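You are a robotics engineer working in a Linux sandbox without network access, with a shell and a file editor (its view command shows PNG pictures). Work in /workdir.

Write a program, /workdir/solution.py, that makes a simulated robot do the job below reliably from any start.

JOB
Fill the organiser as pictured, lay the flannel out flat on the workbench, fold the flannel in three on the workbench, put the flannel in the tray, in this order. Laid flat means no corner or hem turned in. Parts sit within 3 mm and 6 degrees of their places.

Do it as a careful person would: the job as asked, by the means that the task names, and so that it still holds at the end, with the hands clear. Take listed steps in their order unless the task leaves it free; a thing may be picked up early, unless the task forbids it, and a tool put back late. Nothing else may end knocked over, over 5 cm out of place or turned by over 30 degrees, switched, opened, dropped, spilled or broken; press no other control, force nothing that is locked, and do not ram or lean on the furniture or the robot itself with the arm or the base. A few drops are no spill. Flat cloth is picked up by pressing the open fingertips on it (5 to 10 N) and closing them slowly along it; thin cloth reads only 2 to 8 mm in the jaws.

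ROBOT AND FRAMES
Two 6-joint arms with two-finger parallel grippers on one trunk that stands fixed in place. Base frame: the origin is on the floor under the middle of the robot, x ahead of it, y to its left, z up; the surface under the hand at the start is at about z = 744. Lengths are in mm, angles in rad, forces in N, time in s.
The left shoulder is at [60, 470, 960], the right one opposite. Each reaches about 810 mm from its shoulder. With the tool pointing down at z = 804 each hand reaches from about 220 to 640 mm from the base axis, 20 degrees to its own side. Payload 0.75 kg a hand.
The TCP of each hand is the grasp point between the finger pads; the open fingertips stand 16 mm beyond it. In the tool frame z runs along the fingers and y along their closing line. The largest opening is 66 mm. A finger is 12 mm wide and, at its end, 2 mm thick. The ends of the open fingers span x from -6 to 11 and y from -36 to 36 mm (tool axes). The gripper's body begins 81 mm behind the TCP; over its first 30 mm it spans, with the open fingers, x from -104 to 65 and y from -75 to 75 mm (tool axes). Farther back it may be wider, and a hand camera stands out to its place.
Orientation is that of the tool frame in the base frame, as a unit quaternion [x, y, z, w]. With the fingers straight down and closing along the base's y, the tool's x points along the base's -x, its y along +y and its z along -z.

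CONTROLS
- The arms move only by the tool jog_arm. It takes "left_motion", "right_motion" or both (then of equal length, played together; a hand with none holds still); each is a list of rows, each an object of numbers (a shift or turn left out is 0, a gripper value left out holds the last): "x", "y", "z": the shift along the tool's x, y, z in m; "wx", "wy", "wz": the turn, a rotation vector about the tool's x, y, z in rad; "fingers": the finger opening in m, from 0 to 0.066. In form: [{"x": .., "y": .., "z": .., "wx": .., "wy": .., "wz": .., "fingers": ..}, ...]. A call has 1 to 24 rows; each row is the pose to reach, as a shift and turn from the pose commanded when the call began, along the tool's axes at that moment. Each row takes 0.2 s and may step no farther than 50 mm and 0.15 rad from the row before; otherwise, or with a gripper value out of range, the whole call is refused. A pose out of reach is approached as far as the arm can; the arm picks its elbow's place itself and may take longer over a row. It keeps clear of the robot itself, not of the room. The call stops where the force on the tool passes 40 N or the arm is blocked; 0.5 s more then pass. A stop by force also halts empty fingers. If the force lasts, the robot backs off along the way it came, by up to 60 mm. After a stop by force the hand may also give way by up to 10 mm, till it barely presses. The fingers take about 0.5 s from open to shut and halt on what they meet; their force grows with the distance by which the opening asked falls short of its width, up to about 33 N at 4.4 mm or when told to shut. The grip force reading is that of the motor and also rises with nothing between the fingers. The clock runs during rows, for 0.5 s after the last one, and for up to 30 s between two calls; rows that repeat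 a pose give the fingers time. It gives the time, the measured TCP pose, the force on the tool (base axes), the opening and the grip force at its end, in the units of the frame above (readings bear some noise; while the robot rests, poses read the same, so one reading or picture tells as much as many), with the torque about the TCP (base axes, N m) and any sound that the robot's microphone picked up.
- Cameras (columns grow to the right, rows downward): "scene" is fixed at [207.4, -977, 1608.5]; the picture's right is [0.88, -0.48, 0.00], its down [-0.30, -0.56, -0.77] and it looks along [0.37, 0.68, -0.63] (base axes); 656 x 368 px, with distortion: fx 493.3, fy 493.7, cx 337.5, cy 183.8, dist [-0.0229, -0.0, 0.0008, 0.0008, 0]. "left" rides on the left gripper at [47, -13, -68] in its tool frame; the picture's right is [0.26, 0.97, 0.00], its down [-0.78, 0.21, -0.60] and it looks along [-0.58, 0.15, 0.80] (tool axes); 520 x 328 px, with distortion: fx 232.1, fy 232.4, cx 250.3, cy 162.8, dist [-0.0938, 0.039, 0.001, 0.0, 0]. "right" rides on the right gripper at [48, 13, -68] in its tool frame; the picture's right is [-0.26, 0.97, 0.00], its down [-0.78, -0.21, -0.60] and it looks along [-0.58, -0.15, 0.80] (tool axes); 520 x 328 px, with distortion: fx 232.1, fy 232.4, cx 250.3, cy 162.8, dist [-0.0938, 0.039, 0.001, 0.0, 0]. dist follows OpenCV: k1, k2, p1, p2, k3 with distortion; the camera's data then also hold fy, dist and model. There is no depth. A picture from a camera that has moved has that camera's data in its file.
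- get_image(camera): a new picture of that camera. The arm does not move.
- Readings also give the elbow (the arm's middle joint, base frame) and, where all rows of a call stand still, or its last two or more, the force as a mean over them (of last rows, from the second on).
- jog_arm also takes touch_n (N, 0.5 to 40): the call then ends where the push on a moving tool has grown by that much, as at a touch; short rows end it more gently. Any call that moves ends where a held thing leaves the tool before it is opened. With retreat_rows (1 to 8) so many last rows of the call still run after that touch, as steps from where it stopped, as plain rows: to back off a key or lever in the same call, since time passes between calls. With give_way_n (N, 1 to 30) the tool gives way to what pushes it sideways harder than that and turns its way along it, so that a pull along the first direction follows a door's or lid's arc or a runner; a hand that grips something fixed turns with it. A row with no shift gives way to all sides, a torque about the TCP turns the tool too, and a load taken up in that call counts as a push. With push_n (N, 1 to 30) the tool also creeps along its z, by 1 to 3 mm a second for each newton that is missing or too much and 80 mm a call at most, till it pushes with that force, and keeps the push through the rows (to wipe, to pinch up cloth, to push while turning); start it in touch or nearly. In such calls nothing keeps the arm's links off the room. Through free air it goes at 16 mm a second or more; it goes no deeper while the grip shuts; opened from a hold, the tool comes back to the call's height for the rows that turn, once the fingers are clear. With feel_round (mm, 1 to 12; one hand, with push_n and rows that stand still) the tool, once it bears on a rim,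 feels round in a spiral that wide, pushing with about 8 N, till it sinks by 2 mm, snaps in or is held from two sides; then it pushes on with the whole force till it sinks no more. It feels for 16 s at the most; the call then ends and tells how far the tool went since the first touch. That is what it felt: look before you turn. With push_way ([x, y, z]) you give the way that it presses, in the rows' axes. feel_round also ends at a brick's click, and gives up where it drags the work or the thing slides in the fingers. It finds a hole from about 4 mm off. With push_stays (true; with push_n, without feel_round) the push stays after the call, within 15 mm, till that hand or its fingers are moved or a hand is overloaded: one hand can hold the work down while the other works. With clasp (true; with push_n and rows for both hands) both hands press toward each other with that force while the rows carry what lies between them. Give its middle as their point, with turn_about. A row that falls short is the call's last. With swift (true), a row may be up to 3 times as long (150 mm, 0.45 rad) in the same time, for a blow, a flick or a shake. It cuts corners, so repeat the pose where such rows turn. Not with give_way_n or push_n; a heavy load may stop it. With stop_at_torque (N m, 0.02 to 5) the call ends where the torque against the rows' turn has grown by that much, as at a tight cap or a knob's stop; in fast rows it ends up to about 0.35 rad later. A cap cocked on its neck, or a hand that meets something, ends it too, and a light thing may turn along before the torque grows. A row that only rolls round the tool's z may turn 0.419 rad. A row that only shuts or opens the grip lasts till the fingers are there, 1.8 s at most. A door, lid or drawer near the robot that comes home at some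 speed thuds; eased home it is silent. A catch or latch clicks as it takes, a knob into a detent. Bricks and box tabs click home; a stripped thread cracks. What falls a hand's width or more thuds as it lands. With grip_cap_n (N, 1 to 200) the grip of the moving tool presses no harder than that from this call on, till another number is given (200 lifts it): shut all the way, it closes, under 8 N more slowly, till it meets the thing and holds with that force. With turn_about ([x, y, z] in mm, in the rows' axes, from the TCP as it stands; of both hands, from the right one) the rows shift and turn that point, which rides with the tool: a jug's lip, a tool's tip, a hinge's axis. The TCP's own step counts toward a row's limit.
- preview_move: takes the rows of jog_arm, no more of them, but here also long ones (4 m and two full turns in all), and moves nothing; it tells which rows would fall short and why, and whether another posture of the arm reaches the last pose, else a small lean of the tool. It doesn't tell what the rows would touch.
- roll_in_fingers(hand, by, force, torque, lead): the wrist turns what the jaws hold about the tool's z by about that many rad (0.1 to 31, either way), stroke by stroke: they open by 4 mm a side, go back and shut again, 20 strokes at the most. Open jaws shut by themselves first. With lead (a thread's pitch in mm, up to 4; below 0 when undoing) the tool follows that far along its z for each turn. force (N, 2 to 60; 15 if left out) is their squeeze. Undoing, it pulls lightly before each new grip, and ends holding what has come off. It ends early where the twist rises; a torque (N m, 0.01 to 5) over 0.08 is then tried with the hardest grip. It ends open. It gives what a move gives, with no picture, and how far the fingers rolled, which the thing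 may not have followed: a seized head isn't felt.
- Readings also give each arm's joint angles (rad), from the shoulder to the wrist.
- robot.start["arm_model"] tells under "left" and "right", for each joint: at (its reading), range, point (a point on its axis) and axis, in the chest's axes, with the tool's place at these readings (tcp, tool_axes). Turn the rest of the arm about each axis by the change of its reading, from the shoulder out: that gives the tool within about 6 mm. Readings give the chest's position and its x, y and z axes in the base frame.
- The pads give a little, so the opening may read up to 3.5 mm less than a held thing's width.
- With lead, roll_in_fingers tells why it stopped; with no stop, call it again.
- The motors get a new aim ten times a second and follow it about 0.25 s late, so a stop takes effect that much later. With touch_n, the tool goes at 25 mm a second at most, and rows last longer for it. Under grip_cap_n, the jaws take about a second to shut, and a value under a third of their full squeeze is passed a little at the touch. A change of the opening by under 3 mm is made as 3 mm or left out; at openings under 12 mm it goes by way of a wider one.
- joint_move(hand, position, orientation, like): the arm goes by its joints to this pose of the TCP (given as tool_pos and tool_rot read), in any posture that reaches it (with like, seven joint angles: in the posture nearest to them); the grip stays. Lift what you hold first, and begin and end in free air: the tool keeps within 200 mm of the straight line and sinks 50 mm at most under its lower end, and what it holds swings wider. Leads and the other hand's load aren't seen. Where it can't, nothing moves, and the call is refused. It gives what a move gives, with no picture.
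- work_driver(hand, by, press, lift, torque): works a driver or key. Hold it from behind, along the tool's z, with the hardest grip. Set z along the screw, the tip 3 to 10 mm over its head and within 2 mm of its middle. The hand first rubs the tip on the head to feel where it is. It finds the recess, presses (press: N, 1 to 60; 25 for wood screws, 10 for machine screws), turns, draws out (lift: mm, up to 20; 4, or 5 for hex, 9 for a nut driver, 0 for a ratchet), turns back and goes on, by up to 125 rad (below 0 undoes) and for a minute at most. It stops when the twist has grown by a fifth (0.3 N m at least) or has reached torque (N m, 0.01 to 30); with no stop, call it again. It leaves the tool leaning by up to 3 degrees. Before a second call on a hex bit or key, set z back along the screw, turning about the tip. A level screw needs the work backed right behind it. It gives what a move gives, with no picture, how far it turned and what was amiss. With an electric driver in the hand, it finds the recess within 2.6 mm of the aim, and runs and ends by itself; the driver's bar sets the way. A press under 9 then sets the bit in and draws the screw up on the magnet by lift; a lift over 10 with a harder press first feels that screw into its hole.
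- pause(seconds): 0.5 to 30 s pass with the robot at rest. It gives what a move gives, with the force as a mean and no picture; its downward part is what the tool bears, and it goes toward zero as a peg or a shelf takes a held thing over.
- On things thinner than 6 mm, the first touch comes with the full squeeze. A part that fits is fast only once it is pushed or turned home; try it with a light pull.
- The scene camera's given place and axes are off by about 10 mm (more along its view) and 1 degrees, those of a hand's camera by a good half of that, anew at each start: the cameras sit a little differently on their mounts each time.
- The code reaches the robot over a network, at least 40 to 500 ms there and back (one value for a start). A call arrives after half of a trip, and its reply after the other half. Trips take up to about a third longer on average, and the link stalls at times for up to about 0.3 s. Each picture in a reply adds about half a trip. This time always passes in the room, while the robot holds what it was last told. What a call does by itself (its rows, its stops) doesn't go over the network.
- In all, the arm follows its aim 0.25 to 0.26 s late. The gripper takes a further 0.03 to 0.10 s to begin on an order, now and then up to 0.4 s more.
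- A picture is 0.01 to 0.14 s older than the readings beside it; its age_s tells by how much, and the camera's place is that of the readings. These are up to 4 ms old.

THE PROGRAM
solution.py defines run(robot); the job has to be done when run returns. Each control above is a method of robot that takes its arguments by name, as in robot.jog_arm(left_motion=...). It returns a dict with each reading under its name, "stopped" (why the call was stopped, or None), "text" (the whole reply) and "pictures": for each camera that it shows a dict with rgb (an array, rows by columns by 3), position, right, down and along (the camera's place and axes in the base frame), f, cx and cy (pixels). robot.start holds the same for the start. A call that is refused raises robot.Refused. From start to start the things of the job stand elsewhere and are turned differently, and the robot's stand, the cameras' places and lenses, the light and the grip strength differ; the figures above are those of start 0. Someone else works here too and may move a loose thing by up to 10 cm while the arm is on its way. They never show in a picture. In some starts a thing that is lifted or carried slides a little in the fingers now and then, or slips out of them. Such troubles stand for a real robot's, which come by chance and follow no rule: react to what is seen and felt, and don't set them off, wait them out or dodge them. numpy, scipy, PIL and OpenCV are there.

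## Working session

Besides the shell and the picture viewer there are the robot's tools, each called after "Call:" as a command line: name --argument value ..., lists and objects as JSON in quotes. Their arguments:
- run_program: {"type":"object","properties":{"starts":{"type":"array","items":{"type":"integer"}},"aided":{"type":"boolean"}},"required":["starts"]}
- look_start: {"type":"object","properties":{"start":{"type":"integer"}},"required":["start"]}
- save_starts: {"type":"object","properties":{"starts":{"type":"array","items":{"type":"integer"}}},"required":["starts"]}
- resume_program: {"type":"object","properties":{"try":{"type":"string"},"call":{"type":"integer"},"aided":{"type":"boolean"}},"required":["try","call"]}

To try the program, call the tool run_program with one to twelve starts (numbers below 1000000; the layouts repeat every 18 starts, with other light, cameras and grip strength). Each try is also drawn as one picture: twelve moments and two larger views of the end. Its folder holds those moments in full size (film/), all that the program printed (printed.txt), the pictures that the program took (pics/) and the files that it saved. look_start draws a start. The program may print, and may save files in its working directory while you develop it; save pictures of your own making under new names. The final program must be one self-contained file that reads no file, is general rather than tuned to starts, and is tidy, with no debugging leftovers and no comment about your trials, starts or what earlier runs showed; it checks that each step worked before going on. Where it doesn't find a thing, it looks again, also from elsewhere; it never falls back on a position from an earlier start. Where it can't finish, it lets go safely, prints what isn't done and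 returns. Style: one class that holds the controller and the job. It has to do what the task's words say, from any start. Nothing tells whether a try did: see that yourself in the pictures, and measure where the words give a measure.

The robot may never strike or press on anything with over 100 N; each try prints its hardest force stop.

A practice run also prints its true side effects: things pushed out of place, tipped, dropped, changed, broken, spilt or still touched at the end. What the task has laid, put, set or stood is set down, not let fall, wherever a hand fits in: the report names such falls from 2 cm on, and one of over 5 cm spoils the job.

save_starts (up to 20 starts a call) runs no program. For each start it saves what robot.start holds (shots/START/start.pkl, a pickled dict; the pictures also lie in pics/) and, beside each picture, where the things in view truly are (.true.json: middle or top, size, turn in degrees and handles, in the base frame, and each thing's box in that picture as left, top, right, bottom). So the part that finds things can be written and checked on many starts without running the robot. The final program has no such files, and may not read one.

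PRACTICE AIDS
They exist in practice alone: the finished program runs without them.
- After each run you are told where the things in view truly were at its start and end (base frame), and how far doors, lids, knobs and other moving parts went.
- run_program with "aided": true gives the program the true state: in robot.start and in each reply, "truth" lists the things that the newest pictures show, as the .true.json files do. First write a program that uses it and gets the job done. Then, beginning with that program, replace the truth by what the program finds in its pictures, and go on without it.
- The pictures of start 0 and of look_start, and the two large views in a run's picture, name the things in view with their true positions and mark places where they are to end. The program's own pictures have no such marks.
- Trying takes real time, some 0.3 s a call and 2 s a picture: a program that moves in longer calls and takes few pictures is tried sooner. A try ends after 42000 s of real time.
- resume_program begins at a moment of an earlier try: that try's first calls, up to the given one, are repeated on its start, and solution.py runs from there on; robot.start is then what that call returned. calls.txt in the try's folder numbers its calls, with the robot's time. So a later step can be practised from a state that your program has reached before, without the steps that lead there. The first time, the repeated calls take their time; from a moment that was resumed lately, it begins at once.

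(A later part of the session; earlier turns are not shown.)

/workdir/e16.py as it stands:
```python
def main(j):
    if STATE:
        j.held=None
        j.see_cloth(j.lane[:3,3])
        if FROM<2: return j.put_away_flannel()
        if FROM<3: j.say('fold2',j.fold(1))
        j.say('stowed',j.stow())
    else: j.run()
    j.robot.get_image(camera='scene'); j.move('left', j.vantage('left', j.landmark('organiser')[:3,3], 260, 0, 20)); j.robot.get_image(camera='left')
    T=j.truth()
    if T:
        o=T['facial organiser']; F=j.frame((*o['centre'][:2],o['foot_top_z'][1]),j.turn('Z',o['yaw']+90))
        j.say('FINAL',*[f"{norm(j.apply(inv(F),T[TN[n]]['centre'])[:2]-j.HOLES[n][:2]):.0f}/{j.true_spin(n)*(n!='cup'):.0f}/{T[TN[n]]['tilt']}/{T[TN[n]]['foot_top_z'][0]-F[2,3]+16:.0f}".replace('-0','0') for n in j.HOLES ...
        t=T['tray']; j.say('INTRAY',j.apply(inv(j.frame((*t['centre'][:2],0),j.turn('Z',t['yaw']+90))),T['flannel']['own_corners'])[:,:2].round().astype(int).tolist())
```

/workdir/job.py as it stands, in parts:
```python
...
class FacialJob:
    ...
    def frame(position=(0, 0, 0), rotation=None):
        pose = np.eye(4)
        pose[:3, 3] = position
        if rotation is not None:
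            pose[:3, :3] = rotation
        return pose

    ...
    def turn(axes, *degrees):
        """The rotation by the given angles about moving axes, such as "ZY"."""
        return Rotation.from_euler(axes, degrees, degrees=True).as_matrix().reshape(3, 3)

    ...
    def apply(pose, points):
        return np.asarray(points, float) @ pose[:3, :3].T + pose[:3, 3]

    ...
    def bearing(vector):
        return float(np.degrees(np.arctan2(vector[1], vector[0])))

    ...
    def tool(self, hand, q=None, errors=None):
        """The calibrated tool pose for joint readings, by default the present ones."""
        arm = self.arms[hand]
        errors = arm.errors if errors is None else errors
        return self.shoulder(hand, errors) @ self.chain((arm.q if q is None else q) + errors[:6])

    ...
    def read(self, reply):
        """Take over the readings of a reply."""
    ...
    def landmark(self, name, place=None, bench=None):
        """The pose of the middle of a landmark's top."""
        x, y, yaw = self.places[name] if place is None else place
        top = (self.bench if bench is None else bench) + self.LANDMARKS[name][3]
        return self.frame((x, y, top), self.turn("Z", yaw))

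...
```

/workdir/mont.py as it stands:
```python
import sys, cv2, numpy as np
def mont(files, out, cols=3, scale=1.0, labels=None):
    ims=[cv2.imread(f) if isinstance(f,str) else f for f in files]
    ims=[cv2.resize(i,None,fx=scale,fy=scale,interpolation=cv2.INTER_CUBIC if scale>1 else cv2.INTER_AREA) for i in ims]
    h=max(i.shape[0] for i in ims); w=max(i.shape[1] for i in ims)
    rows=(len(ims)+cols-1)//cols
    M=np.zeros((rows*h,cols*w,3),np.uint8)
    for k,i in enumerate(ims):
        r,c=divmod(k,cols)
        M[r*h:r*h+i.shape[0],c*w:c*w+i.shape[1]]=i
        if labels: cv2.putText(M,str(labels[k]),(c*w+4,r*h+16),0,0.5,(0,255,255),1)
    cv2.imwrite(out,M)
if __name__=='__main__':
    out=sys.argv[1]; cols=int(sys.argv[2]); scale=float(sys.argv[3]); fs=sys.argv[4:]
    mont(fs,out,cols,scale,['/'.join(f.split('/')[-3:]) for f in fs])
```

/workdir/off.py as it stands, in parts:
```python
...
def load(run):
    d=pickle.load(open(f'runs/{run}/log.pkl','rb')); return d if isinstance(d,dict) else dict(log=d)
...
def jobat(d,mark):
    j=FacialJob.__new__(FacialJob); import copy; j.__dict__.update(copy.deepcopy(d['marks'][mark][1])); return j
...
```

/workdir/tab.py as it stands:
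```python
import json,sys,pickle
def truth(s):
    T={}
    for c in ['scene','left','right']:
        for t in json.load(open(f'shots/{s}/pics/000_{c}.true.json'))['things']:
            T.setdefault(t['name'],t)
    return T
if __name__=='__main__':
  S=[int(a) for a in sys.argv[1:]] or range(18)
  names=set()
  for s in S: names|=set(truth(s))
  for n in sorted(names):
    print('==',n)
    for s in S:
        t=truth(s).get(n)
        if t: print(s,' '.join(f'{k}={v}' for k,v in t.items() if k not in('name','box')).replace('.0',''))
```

```bash
cd /workdir && python3 o3.py 041 | cut -c1-900
```

```text
== start57 L3: cle(t89) REPOS@56 cle. ton. ser. lab-4(3)/-3 TURN cla. cup. eye. [259: 226x244 .41 h58]
  lane 445,10,-2 sll [277: 237x246 .46 h53] P2.4/4.5 [301: 401x247 .99 h14] flat(1 3 -8 2 7) P2.7/0.0 [321: 394x249 .99 h18] P2.4/2.4 [344: 278x259 0.7 h22] fold1(-114 -122 1 10 6) P5.7/5.7 [367: 144x259 .38 h33] fold2(-125 -130 4 8 4) P8.4 [407: 153x275 .36 h37] tray(-8 11 27 11 19)-4.2,-25.5 | The job is done. | 1/-1 1/-180 1/1 1/0 1/0 0/1 x-108,119,127,-111
== start61 L7: cle. ton. ser. cla. cup. eye. lab7(2)/6 TURN [232: 225x248 .41 h56]
  lane 478,50,-8 sll [250: 235x244 .45 h52] P2.9/4.8 [274: 402x247 .99 h14] flat(-1 2 -10 3 7) P2.4/2.4 [299: 280x251 .71 h19] fold1(-115 -117 -0 3 6) sll [315: 279x251 .71 h19] P2.9/3.4 [340: 142x260 .36 h32] fold2(-133 -127 10 4 14) P7.0 [374: 151x264 .37 h28] tray(-4 6 17 15 9)-10.2,-18.1 | The job is done. | 1/0 1/0 1/-1 0/-1 1/0 1/-1 x-118,120,118,-122
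== start64 L10: cle. ton. ser. lab-5(3)/-4 TURN cla. cup. eye REPOS@229 eye.. [291: 227x246 .41 h57]
  lane 430,70,0 sll [307: 236x242 .44 h52] P2.6/6.1 [331: 404x244 .98 h9] flat(-3 -1 -6 -2 6) D-11.,-2./0.97 P4.1/3.8 [356: 285x255 .72 h19] fold1(-111 -111 -2 6 5) sll [372: 283x258 .73 h19] sll [388: 283x258 .73 h20] P3.8/4.1 [415: 142x259 .37 h37] fold2(-135 -130 10 8 6) P9.9 [452: 156x282 .33 h60] hems['-9.7'] | Not done: lay the flannel out flat; fold it in three; put it in the tray (no hem). | 0/-2 0/-180 1/1 1/-2 0/0 1/-2 x-121,94,71,-129
== start65 L11: cle. ton. ser. cla L0.06 cla. cup. eye REPOS@217 eye. [270: 226x246 .41 h55]
  lane 483,72,-12 sll [288: 235x247 .47 h51] | [call 295] STOPPED stopped in row 5 (right hand): the force on the tool passed its limit a P3.3/2.6 [318: 398x249 .99 h12] flat(-4 1 -8 3 6) sll [334: 396x256 .98 h15] left | [342] anchor refused it found no way there; nothing moved P4.0/2.6 | [call 346] STOPPED stopped in row 2 (left hand): the arm was blocked (arm near the other a | [346] anchor refused it found no way there; nothing moved | [346] anchor refused it found no way there; nothing moved Rj  Rj  [367: 258x258 .65 h28] fold1(-134 -150 1 8 6) P5.9/3.6 [391: 397x249 1.0 h14] flat(-0 -4 -2 2 6) slr [407: 398x253 1.0 h14] sll [423: 394x256 .99 h17] | [call 429] STOPPED stopped in row 5 (right hand): the force on the tool passed its limit a P3.6/3.3 [450: 283x254 .73 h16] fold1(-111 -109 1 4 6) P4.0/2.6 [479: 140x254 .36 h33] fold2(-133 -132 7 7 5) P3.3 [500: 141x265 .36 h32] tray(-11
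== start66 L12: cle. lab-4.9(1)/-6 TURN ton. ser. lab-4(2)/-3 TURN cla.. cup. eye. [252: 227x246 .41 h56]
  lane 466,101,-4 sll [272: 232x245 .46 h53] P3.2/4.6 [296: 401x247 1.0 h16] flat(3 -2 -7 3 9) P2.3/2.3 [321: 280x253 0.7 h21] fold1(-114 -116 1 3 8) P2.6/2.6 [346: 144x254 .37 h35] fold2(-130 -128 7 5 5) sll [364: 142x264 .37 h31] tray(-4 0 13 9 6)178.7,296.3 P7.8 [400: 147x267 .37 h30] tray(0 3 11 10 7)-4.1,-29.6 | The job is done. | 1/-1 1/-1 1/0 0/-1 1/0 2/-1 x125,-117,-122,114
== start70 L16: cle. ton. ser. lab-4(2)/-3 TURN cla. cup. eye. [333: 227x245 .41 h57]
  lane 430,54,0 sll [349: 238x244 .46 h49] P3.1/5.9 [373: 402x243 .96 h22] P4.5/4.2 [397: 400x246 1.0 h12] flat(3 5 1 1 10) left left P2.4/0.0 [423: 399x249 1.0 h11] sll [439: 402x248 1.0 h12] P3.8/2.8 [462: 264x254 .66 h20] fold1(-128 -140 5 7 10) sll [476: 264x256 .66 h20] P2.8/3.5 [499: 133x266 .33 h33] fold2(-136 -144 16 7 5) D12.,2./0.92 P8.4 [535: 151x266 .36 h34] tray(8 -13 6 18 13)-6.8,-16.8 | The job is done. | 1/-1 0/-2 1/1 0/0 1/0 1/-1 x117,-118,-120,120
== start73 L1: cle. ton. ser(t90) REPOS@111 L0.1 ser(t90) REPOS@137 ser. cla. cup H(0.78 z5.3 r-1.). eye REPOS@249 eye. [297: 227x247 .41 h58]
  lane 473,13,-2 sll [313: 236x246 .44 h53] left P2.6/4.4 [343: 399x257 .93 h27] sll [359: 406x245 .97 h20] P4.1/3.7 [388: 402x249 1.0 h13] slr [404: 400x248 1.0 h10] flat(5 5 0 1 8) left P4.1/5.5 [432: 275x262 0.7 h25] fold1(-120 -118 1 5 7) P3.7/2.6 [457: 146x262 .37 h30] fold2(-126 -128 15 13 9) P9.2 [492: 150x246 .36 h54] tray(2 5 -1 -1 10)-11.7,-9.9 | The job is done. | 1/-1 0/-2 1/1 1/-4 1/0 1/0 x-152,63,73,-153
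== start77 L5: cle. ton. ser...... S0.35 ser H(0.61 z3.2 r-6.3).. cla. cup L0.43. eye. lab4(2)/1 TURN | [336] POSTPONED the organiser was not found again | Not done: fill the organiser; lay the flannel out flat; fold it in three; put it in the tr | 1/-1 1/-2 1/-2 1/1 0/0 2/-3 x90,94,151,221
```

```bash
cd /workdir && cat > tr.py <<'E'
"""tr.py run first last [hand]: per call tip position, forces, tray and flannel truth"""
from off import *
import glob
run=sorted(glob.glob('runs/'+sys.argv[1]+'*'))[-1][5:]; d=load(run); L=d['log']; j=jobat(d,list(d['marks'])[-1]); h=sys.argv[4] if len(sys.argv)>4 else 'right'
I=lambda v:','.join(str(int(round(x))) for x in v)
for n in range(int(sys.argv[2]),int(sys.argv[3])+1):
    r=L[n]
    if 'time_s' not in r: continue
    j.read(r); T={t['name']:t for t in r.get('truth',[])}; t=j.tool(h); f=T.get('flannel')
    print(n,r['call'][0][:3],I(j.apply(t,j.TIP)-[0,0,j.bench]),'z',I(t[:2,2]*100),'yaw',round(j.bearing(-t[:,0])),'o',round(j.arms[h].opening),'F',I(j.arms[h].force),*(['T',I(T['tray']['centre'][:2]) if 'tray' in T else '','C',I(f['centre']) if f else '',f and f['lies_open']] if len(sys.argv)<6 else []))
E
grep -h "stow " runs/041*/out.txt | tr '\n' ' '; echo; python3 tr.py 041_start73 468 482; python3 tr.py 041_start64 427 440;  python3 tr.py 041_start61 350 356
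```

```text
[371] stow right [ 397.8 -148.8  -86.3] -1 180 [344] stow right [364.6 -89.4 -95.8] -1 180 [419] stow right [353.4 -82.1 -87.9] -1 180 [483] stow right [ 360.9  -18.4 -105.9] -1 180 [504] stow right [ 356.6  -20.5 -105.8] -1 180 [368] stow right [360. -26. -90.] 1 0 [503] stow right [374.1 -79.5 -91.6] 1 0 [461] stow right [ 381. -118.  -90.] -1 180 
468 jog 389,-84,11 z 1,32 yaw 180 o 9 F 2,-4,12 T 507,-285 C 379,7,760 0.35
469 jog 381,-91,60 z 0,26 yaw -180 o 7 F 0,1,-7 T 507,-285 C 377,-2,771 0.33
470 jog 381,-88,160 z 0,0 yaw 180 o 7 F -9,-12,-1 T 507,-285 C 383,-48,818 0.22
471 jog 381,-78,258 z 0,0 yaw -180 o 7 F -11,-14,-7 T 507,-285 C 389,-75,898 0.09
472 jog 609,-315,258 z 19,-6 yaw 73 o 7 F -20,-6,-8 T 507,-285 C 616,-324,896 0.1
473 jog 611,-318,258 z 19,-6 yaw 72 o 7 F -20,-7,-8 T 507,-285 C 619,-328,896 0.1
475 jog 558,-299,257 z 0,0 yaw 72 o 7 F 9,4,-1 T 507,-285 C 564,-308,894 0.09
476 jog 561,-300,216 z 0,0 yaw 72 o 7 F 24,9,3 T 507,-285 C 551,-306,858 0.09
477 jog 462,-269,124 z 0,0 yaw 72 o 7 F 13,5,-2 T 507,-285 C 484,-290,796 0.22
478 jog 358,-230,22 z 26,-8 yaw 70 o 7 F 4,1,16 T 494,-279 C 440,-275,766 0.33
479 jog 364,-231,27 z 27,-8 yaw 70 o 39 F 3,2,8 T 486,-275 C 436,-273,766 0.34
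480 jog 356,-227,108 z 27,-8 yaw 71 o 40 F 2,0,-7 T 484,-274 C 432,-273,766 0.36
481 jog 356,-226,110 z 28,-7 yaw 71 o 66 F 4,4,-5 T 484,-274 C 432,-273,766 0.36
482 jog 328,-450,264 z 0,0 yaw 0 o 66 F 1,1,-6 T 484,-274 C 432,-273,766 0.36
427 jog 353,-55,61 z -1,26 yaw -178 o 7 F 0,1,-7 T 475,-214 C 339,31,760 0.32
428 jog 354,-54,159 z 0,0 yaw -178 o 7 F -9,-13,-2 T 475,-214 C 335,-13,809 0.22
429 jog 353,-43,257 z 0,-1 yaw -178 o 7 F -10,-17,-7 T 475,-214 C 334,-38,889 0.1
430 jog 584,-214,258 z 20,0 yaw 93 o 5 F -19,-11,-7 T 475,-214 C 579,-198,883 0.11
432 jog 584,-211,258 z 21,1 yaw 93 o 5 F 24,14,6 T 475,-214 C 578,-195,883 0.11
433 jog 585,-212,216 z 14,1 yaw 93 o 5 F -2,-1,2 T 475,-214 C 575,-204,844 0.13
434 jog 484,-217,126 z 1,0 yaw 93 o 4 F 14,8,-2 T 475,-214 C 528,-215,788 0.24
435 jog 369,-221,21 z 27,2 yaw 93 o 5 F 3,2,7 T 475,-214 C 463,-213,758 0.32
436 jog 365,-221,19 z 27,2 yaw 93 o 40 F 2,2,4 T 475,-214 C 466,-214,758 0.33
437 jog 359,-222,99 z 27,2 yaw 93 o 40 F 0,0,-8 T 475,-214 C 466,-214,758 0.33
438 jog 359,-222,99 z 27,2 yaw 93 o 66 F 0,0,-8 T 475,-214 C 466,-214,758 0.33
439 jog 326,-450,275 z -1,0 yaw 0 o 66 F 2,0,-6 T 475,-214 C 466,-214,758 0.33
440 jog 363,-114,296 z 4,-29 yaw 89 o 66 F -9,-16,-8 T 475,-214 C 466,-214,758 0.33
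350 jog 364,-80,5 z 1,17 yaw 174 o 50 F 0,0,16 T 456,-234 C 382,38,745 0.36
351 jog 373,-59,10 z 3,32 yaw 174 o 7 F -3,-6,13 T 456,-234 C 384,37,746 0.34
352 jog 367,-63,62 z 3,26 yaw 174 o 7 F 0,-1,-8 T 456,-234 C 380,28,759 0.32
353 jog 367,-60,159 z 0,0 yaw 174 o 6 F -9,-11,-2 T 456,-234 C 370,-13,806 0.21
354 jog 369,-49,257 z 0,-1 yaw 174 o 6 F -11,-15,-7 T 456,-234 C 366,-34,886 0.1
355 jog 565,-247,257 z 7,-1 yaw 85 o 6 F -20,-8,-8 T 456,-234 C 573,-239,886 0.1
```

```bash
cd /workdir && cat > mv.py <<'E'
"""mv.py RUN: when did tray/board/organiser/leaflet move"""
from off import *
import glob
for run in sorted(glob.glob('runs/'+sys.argv[1]+'*')):
    d=load(run[5:]); last={}; o=''
    for n,r in enumerate(d['log']):
        for t in r.get('truth',[]):
            if t['name'] in('tray','facial kit board','facial organiser','facial leaflet'):
                c=np.array(t['centre']); m=norm(c-last.get(t['name'],c)); last[t['name']]=c
                if m>1.5: o+=f" {n}:{t['name'][-5:]}{m:.0f}"
    if o: print(run[9:],o)
E
python3 mv.py 041; python3 mv.py 038; python3 tr.py 041_start61 321 331; python3 tr.py 041_start65 293 296 right 1;  python3 tr.py 041_start65 428 430 right 1; python3 tr.py 041_start65 341 346 right 1; python3 tr.py 041_start65 344 346 left 1
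```

```text
start61  288:tray10 289:tray6
start64  345:tray11 346:tray7
start65  522:tray9
start70  454:tray2
start73  478:tray14 479:tray9 480:tray2
start41  322:tray3
start52  409:tray3
321 jog 562,-92,3 z 10,18 yaw 58 o 50 F 14,7,15 T 456,-233 C 426,33,741 0.71
322 jog 556,-84,3 z 10,18 yaw 59 o 3 F 7,6,13 T 456,-233 C 438,33,741 0.69
323 jog 539,-69,36 z 16,14 yaw 41 o 3 F 21,16,-5 T 456,-233 C 437,34,744 0.66
324 jog 485,-66,82 z 14,34 yaw 67 o 3 F 13,10,-4 T 456,-233 C 427,35,754 0.53
325 jog 440,-62,97 z 3,41 yaw 85 o 3 F 11,10,-4 T 456,-233 C 414,36,758 0.43
326 jog 383,-60,74 z -13,30 yaw 112 o 3 F -1,-1,2 T 456,-233 C 397,36,753 0.38
327 jog 332,-54,21 z 0,0 yaw 130 o 3 F 2,1,4 T 456,-233 C 382,38,745 0.35
328 jog 273,-80,24 z 0,1 yaw 130 o 36 F 6,11,-6 T 456,-233 C 382,38,745 0.36
329 jog 273,-80,24 z 0,1 yaw 130 o 54 F 4,6,-5 T 456,-233 C 382,38,745 0.36
330 jog 274,-79,106 z 1,1 yaw 130 o 54 F 1,0,-7 T 456,-233 C 382,38,745 0.36
331 jog 274,-79,107 z 1,1 yaw 130 o 66 F 0,0,-6 T 456,-233 C 382,38,745 0.36
293 jog 519,1,5 z 19,25 yaw 52 o 50 F 9,8,15
294 jog 519,0,5 z 18,24 yaw 52 o 50 F 3,4,11
295 jog 515,3,9 z 18,24 yaw 53 o 25 F -11,-11,1
296 joi 515,3,9 z 18,24 yaw 53 o 25 F -12,-11,1
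428 jog 276,-4,7 z 2,4 yaw 121 o 50 F -6,-12,2
429 jog 279,1,3 z 3,5 yaw 120 o 50 F 3,4,3
430 joi 279,1,3 z 3,5 yaw 120 o 50 F 2,5,2
341 jog 282,4,4 z 0,0 yaw 119 o 50 F -4,-9,11
342 jog 284,7,4 z 0,1 yaw 120 o 10 F 2,5,3
343 joi 285,7,4 z 1,1 yaw 120 o 10 F 3,6,0
344 jog 284,8,4 z 1,1 yaw 120 o 3 F 3,7,7
345 joi 284,8,4 z 1,1 yaw 120 o 3 F 4,7,8
346 jog 285,9,5 z 1,1 yaw 120 o 3 F 4,8,0
344 jog 343,218,4 z 32,31 yaw -133 o 4 F 3,-6,15
345 joi 343,218,4 z 31,31 yaw -133 o 4 F 1,-4,12
346 jog 344,216,6 z 32,30 yaw -132 o 4 F 3,-4,2
```

```bash
cd /workdir && cat > pn.py <<'E'
"""pn.py RUN: each corner pinch: where the tips were against the true corner (inward along x, y), height, lean, result"""
from off import *
import glob,re
for run in sorted(glob.glob('runs/'+sys.argv[1]+'*')):
    d=load(run[5:]); L=d['log']; 
    if 'lane' not in d['marks']: continue
    j=jobat(d,'lane'); T=dict(j.old_truth); o=T['facial organiser']; M=j.landmark('organiser')@inv(j.frame((*o['centre'][:2],o['foot_top_z'][1]),j.turn('Z',j.places['organiser'][2]))); out=run[9:]
    for m in re.finditer(r'\[(\d+)\] pressed (\S+) (\S+)\n((?:[^\n]*(?:STOPPED|anchor|REACH)[^\n]*\n)*)\[\d+\] pinched (\S+) (\S+)',open(run+'/out.txt').read()):
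        n=int(m[1]); j.read(L[n]); k=n
        while not any(t['name']=='flannel' for t in L[k].get('truth',[])): k-=1
        C=j.apply(M,[t for t in L[k]['truth'] if t['name']=='flannel'][0]['own_corners']); out+=' |'
        for i,h in enumerate(j.HANDS):
            t=j.tool(h); p=j.apply(t,j.TIP); c=C[norm(C-p,axis=1).argmin()]; end=1 if abs(j.bearing(-t[:,0]))<90 else -1
            out+=f" {'NF'[end>0]}{(c-p)[0]*end:.0f},{(c-p)[1]*j.SIDE[h]:.0f},z{p[2]-j.bench:.0f},c{c[2]-j.bench:.0f},e{j.apply(inv(j.front),p)[0]:.0f}={m[5+i]}".replace(f",e{j.apply(inv(j.front),p)[0]:.0f}"*(end>0),'')
    print(out)
E
python3 pn.py 041
```

```text
start57 | F9,6,z2,c3=2.4 F17,4,z4,c5=4.5 | N0,4,z5,c9,e24=2.7 N-2,7,z6,c4,e35=0.0 | N1,0,z5,c11,e13=2.4 N-7,11,z6,c5,e29=2.4 | F11,8,z2,c6=5.7 F9,1,z4,c13=5.7
start61 | F7,8,z2,c3=2.9 F13,3,z4,c4=4.8 | N5,8,z2,c9,e65=2.4 N9,4,z3,c3,e42=2.4 | F10,6,z2,c6=2.9 F-0,2,z3,c13=3.4
start64 | F3,8,z2,c3=2.6 F15,4,z6,c5=6.1 | N7,10,z4,c10,e45=4.1 N2,8,z7,c4,e36=3.8 | F10,2,z2,c7=3.8 F8,4,z6,c9=4.1
start65 | F8,8,z2,c3=3.3 F6,7,z5,c5=2.6 | N1,9,z4,c14,e120=4.0 N9,1,z4,c4,e37=2.6 | F14,7,z2,c3=5.9 F12,5,z4,c14=3.6 | N1,9,z2,c8,e120=3.6 N1,6,z4,c3,e34=3.3 | F11,6,z4,c3=4.0 F1,4,z5,c17=2.6
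start66 | F7,10,z2,c3=3.2 F11,6,z5,c4=4.6 | N6,7,z3,c8,e35=2.3 N6,4,z4,c3,e42=2.3 | F7,6,z3,c7=2.6 F-1,1,z6,c13=2.6
start70 | F6,10,z1,c3=3.1 F11,5,z4,c5=5.9 | F8,5,z4,c6=4.5 F8,9,z6,c3=4.2 | N7,11,z3,c8,e10=2.4 N10,5,z6,c3,e6=0.0 | N8,10,z3,c13,e12=3.8 N12,2,z6,c3,e8=2.8 | F7,1,z2,c7=2.8 F7,1,z5,c3=3.5
start73 | F2,7,z3,c3=2.6 F12,1,z4,c5=4.4 | N13,10,z3,c12,e60=4.1 N11,6,z4,c3,e30=3.7 | N7,9,z3,c3,e52=4.1 N6,2,z4,c3,e25=5.5 | F-0,7,z3,c3=3.7 F4,5,z5,c10=2.6
```

```bash
cd /workdir && wc -l src/* && cat src/00_head* src/05_init* src/10_math*
```

```text
    22 src/00_head.py
    25 src/05_init.py
    73 src/10_math.py
   220 src/20_arm.py
   153 src/30_pictures.py
   269 src/40_calib.py
    44 src/45_clear.py
   257 src/50_parts.py
   352 src/60_fill.py
   174 src/70_seecloth.py
   262 src/80_cloth.py
    93 src/85_tray.py
    60 src/90_run.py
  2004 total
"""Fill the facial organiser, then spread the flannel, fold it in three and put it in the tray.

Lengths are in mm and poses are 4x4 matrices in the base frame. Joint angles are in rad; other
angles are in degrees.
"""
import functools
import itertools
import re
from types import SimpleNamespace

import cv2
import numpy as np
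from numpy.linalg import inv, norm
from scipy.spatial.transform import Rotation


class FacialJob:
    """The controller of both arms and the job that it does."""

    class Trouble(Exception):
        """Something that keeps the job from going on."""

    def __init__(self, robot):
        self.robot = robot
        start = robot.start
        self.bench = 744.0
        self.places, self.parts, self.sightings, self.seated = {}, {}, [], []
        self.held = self.grasp = self.front = self.lane = self.cloth = None
        self.done = 0
        self.arms = {}
        for hand in self.HANDS:
            model = start["arm_model"][hand]
            self.arms[hand] = SimpleNamespace(
                shoulder=self.frame(np.round(np.add(start["chest position"], model["point"][1]))),
                limits=np.array(model["range"])[self.JOINTS] + np.outer(self.JOINT_RESERVE, (1, -1)),
                errors=np.zeros(17), lead=np.zeros((2, 6)),
                aim_unsure=True, drift=np.eye(4), tints=np.empty((0, 2)), cast=np.zeros(2), level=self.BENCH_LEVEL)
        self.read(start)
        for hand, arm in self.arms.items():
            arm.aim = self.aim_for(arm, arm.q, 0)
            arm.mount = inv(arm.read) @ self.given_camera(start["pictures"][hand])

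    @classmethod
    def given_camera(cls, picture):
        axes = np.column_stack([picture["right"], picture["down"], picture["along"]])
        return cls.frame(picture["position"], Rotation.from_matrix(axes).as_matrix())

    # ------------------------------------------------------------------ geometry

    @staticmethod
    def frame(position=(0, 0, 0), rotation=None):
        pose = np.eye(4)
        pose[:3, 3] = position
        if rotation is not None:
            pose[:3, :3] = rotation
        return pose

    @staticmethod
    def turn(axes, *degrees):
        """The rotation by the given angles about moving axes, such as "ZY"."""
        return Rotation.from_euler(axes, degrees, degrees=True).as_matrix().reshape(3, 3)

    @classmethod
    def twist(cls, vector):
        """The pose for a shift and a rotation vector."""
        return cls.frame(vector[:3], Rotation.from_rotvec(vector[3:]).as_matrix())

    @staticmethod
    def untwist(pose):
        return np.r_[pose[:3, 3], Rotation.from_matrix(pose[:3, :3]).as_rotvec()]

    @classmethod
    def between(cls, first, second, share):
        return first @ cls.twist(cls.untwist(inv(first) @ second) * share)

    @classmethod
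    def raised(cls, pose, height):
        return cls.frame((0, 0, height)) @ pose

    @classmethod
    def downward(cls, yaw=0.0, pitch=0.0, roll=0.0):
        """A tool orientation; a pitch above zero points the fingers back under the camera."""
        return cls.turn("ZYX", yaw, pitch, roll) @ np.diag([-1.0, 1.0, -1.0])

    @staticmethod
    def apply(pose, points):
        return np.asarray(points, float) @ pose[:3, :3].T + pose[:3, 3]

    @staticmethod
    def unit(vectors):
        return vectors / np.maximum(norm(vectors, axis=-1, keepdims=True), 1e-9)

    @staticmethod
    def bearing(vector):
        return float(np.degrees(np.arctan2(vector[1], vector[0])))

    @classmethod
    def place_of(cls, pose):
        """A pose's x, y and yaw."""
        return np.r_[pose[:2, 3], cls.bearing(pose[:, 0])]

    @staticmethod
    def wrap(degrees, period=360.0):
        return (degrees + period / 2) % period - period / 2

    @staticmethod
    def solve(misfit, start, softness, spread, rounds=3):
        """Robust Gauss-Newton. The unknowns are expected within `spread` of zero.

        Gives the unknowns and the information that the misfit holds about them.
        """
        x = np.array(start, float)
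        for _ in range(rounds):
            base = misfit(x)
            slope = np.array([misfit(x + d) - base for d in np.diag(spread * 1e-3)]).T / (spread * 1e-3)
            weighted = slope.T / (1 + (base / softness) ** 2)
            information = weighted @ slope
            x -= np.linalg.solve(information + np.diag(spread ** -2.0), weighted @ base + x / spread ** 2)
        return x, information
```

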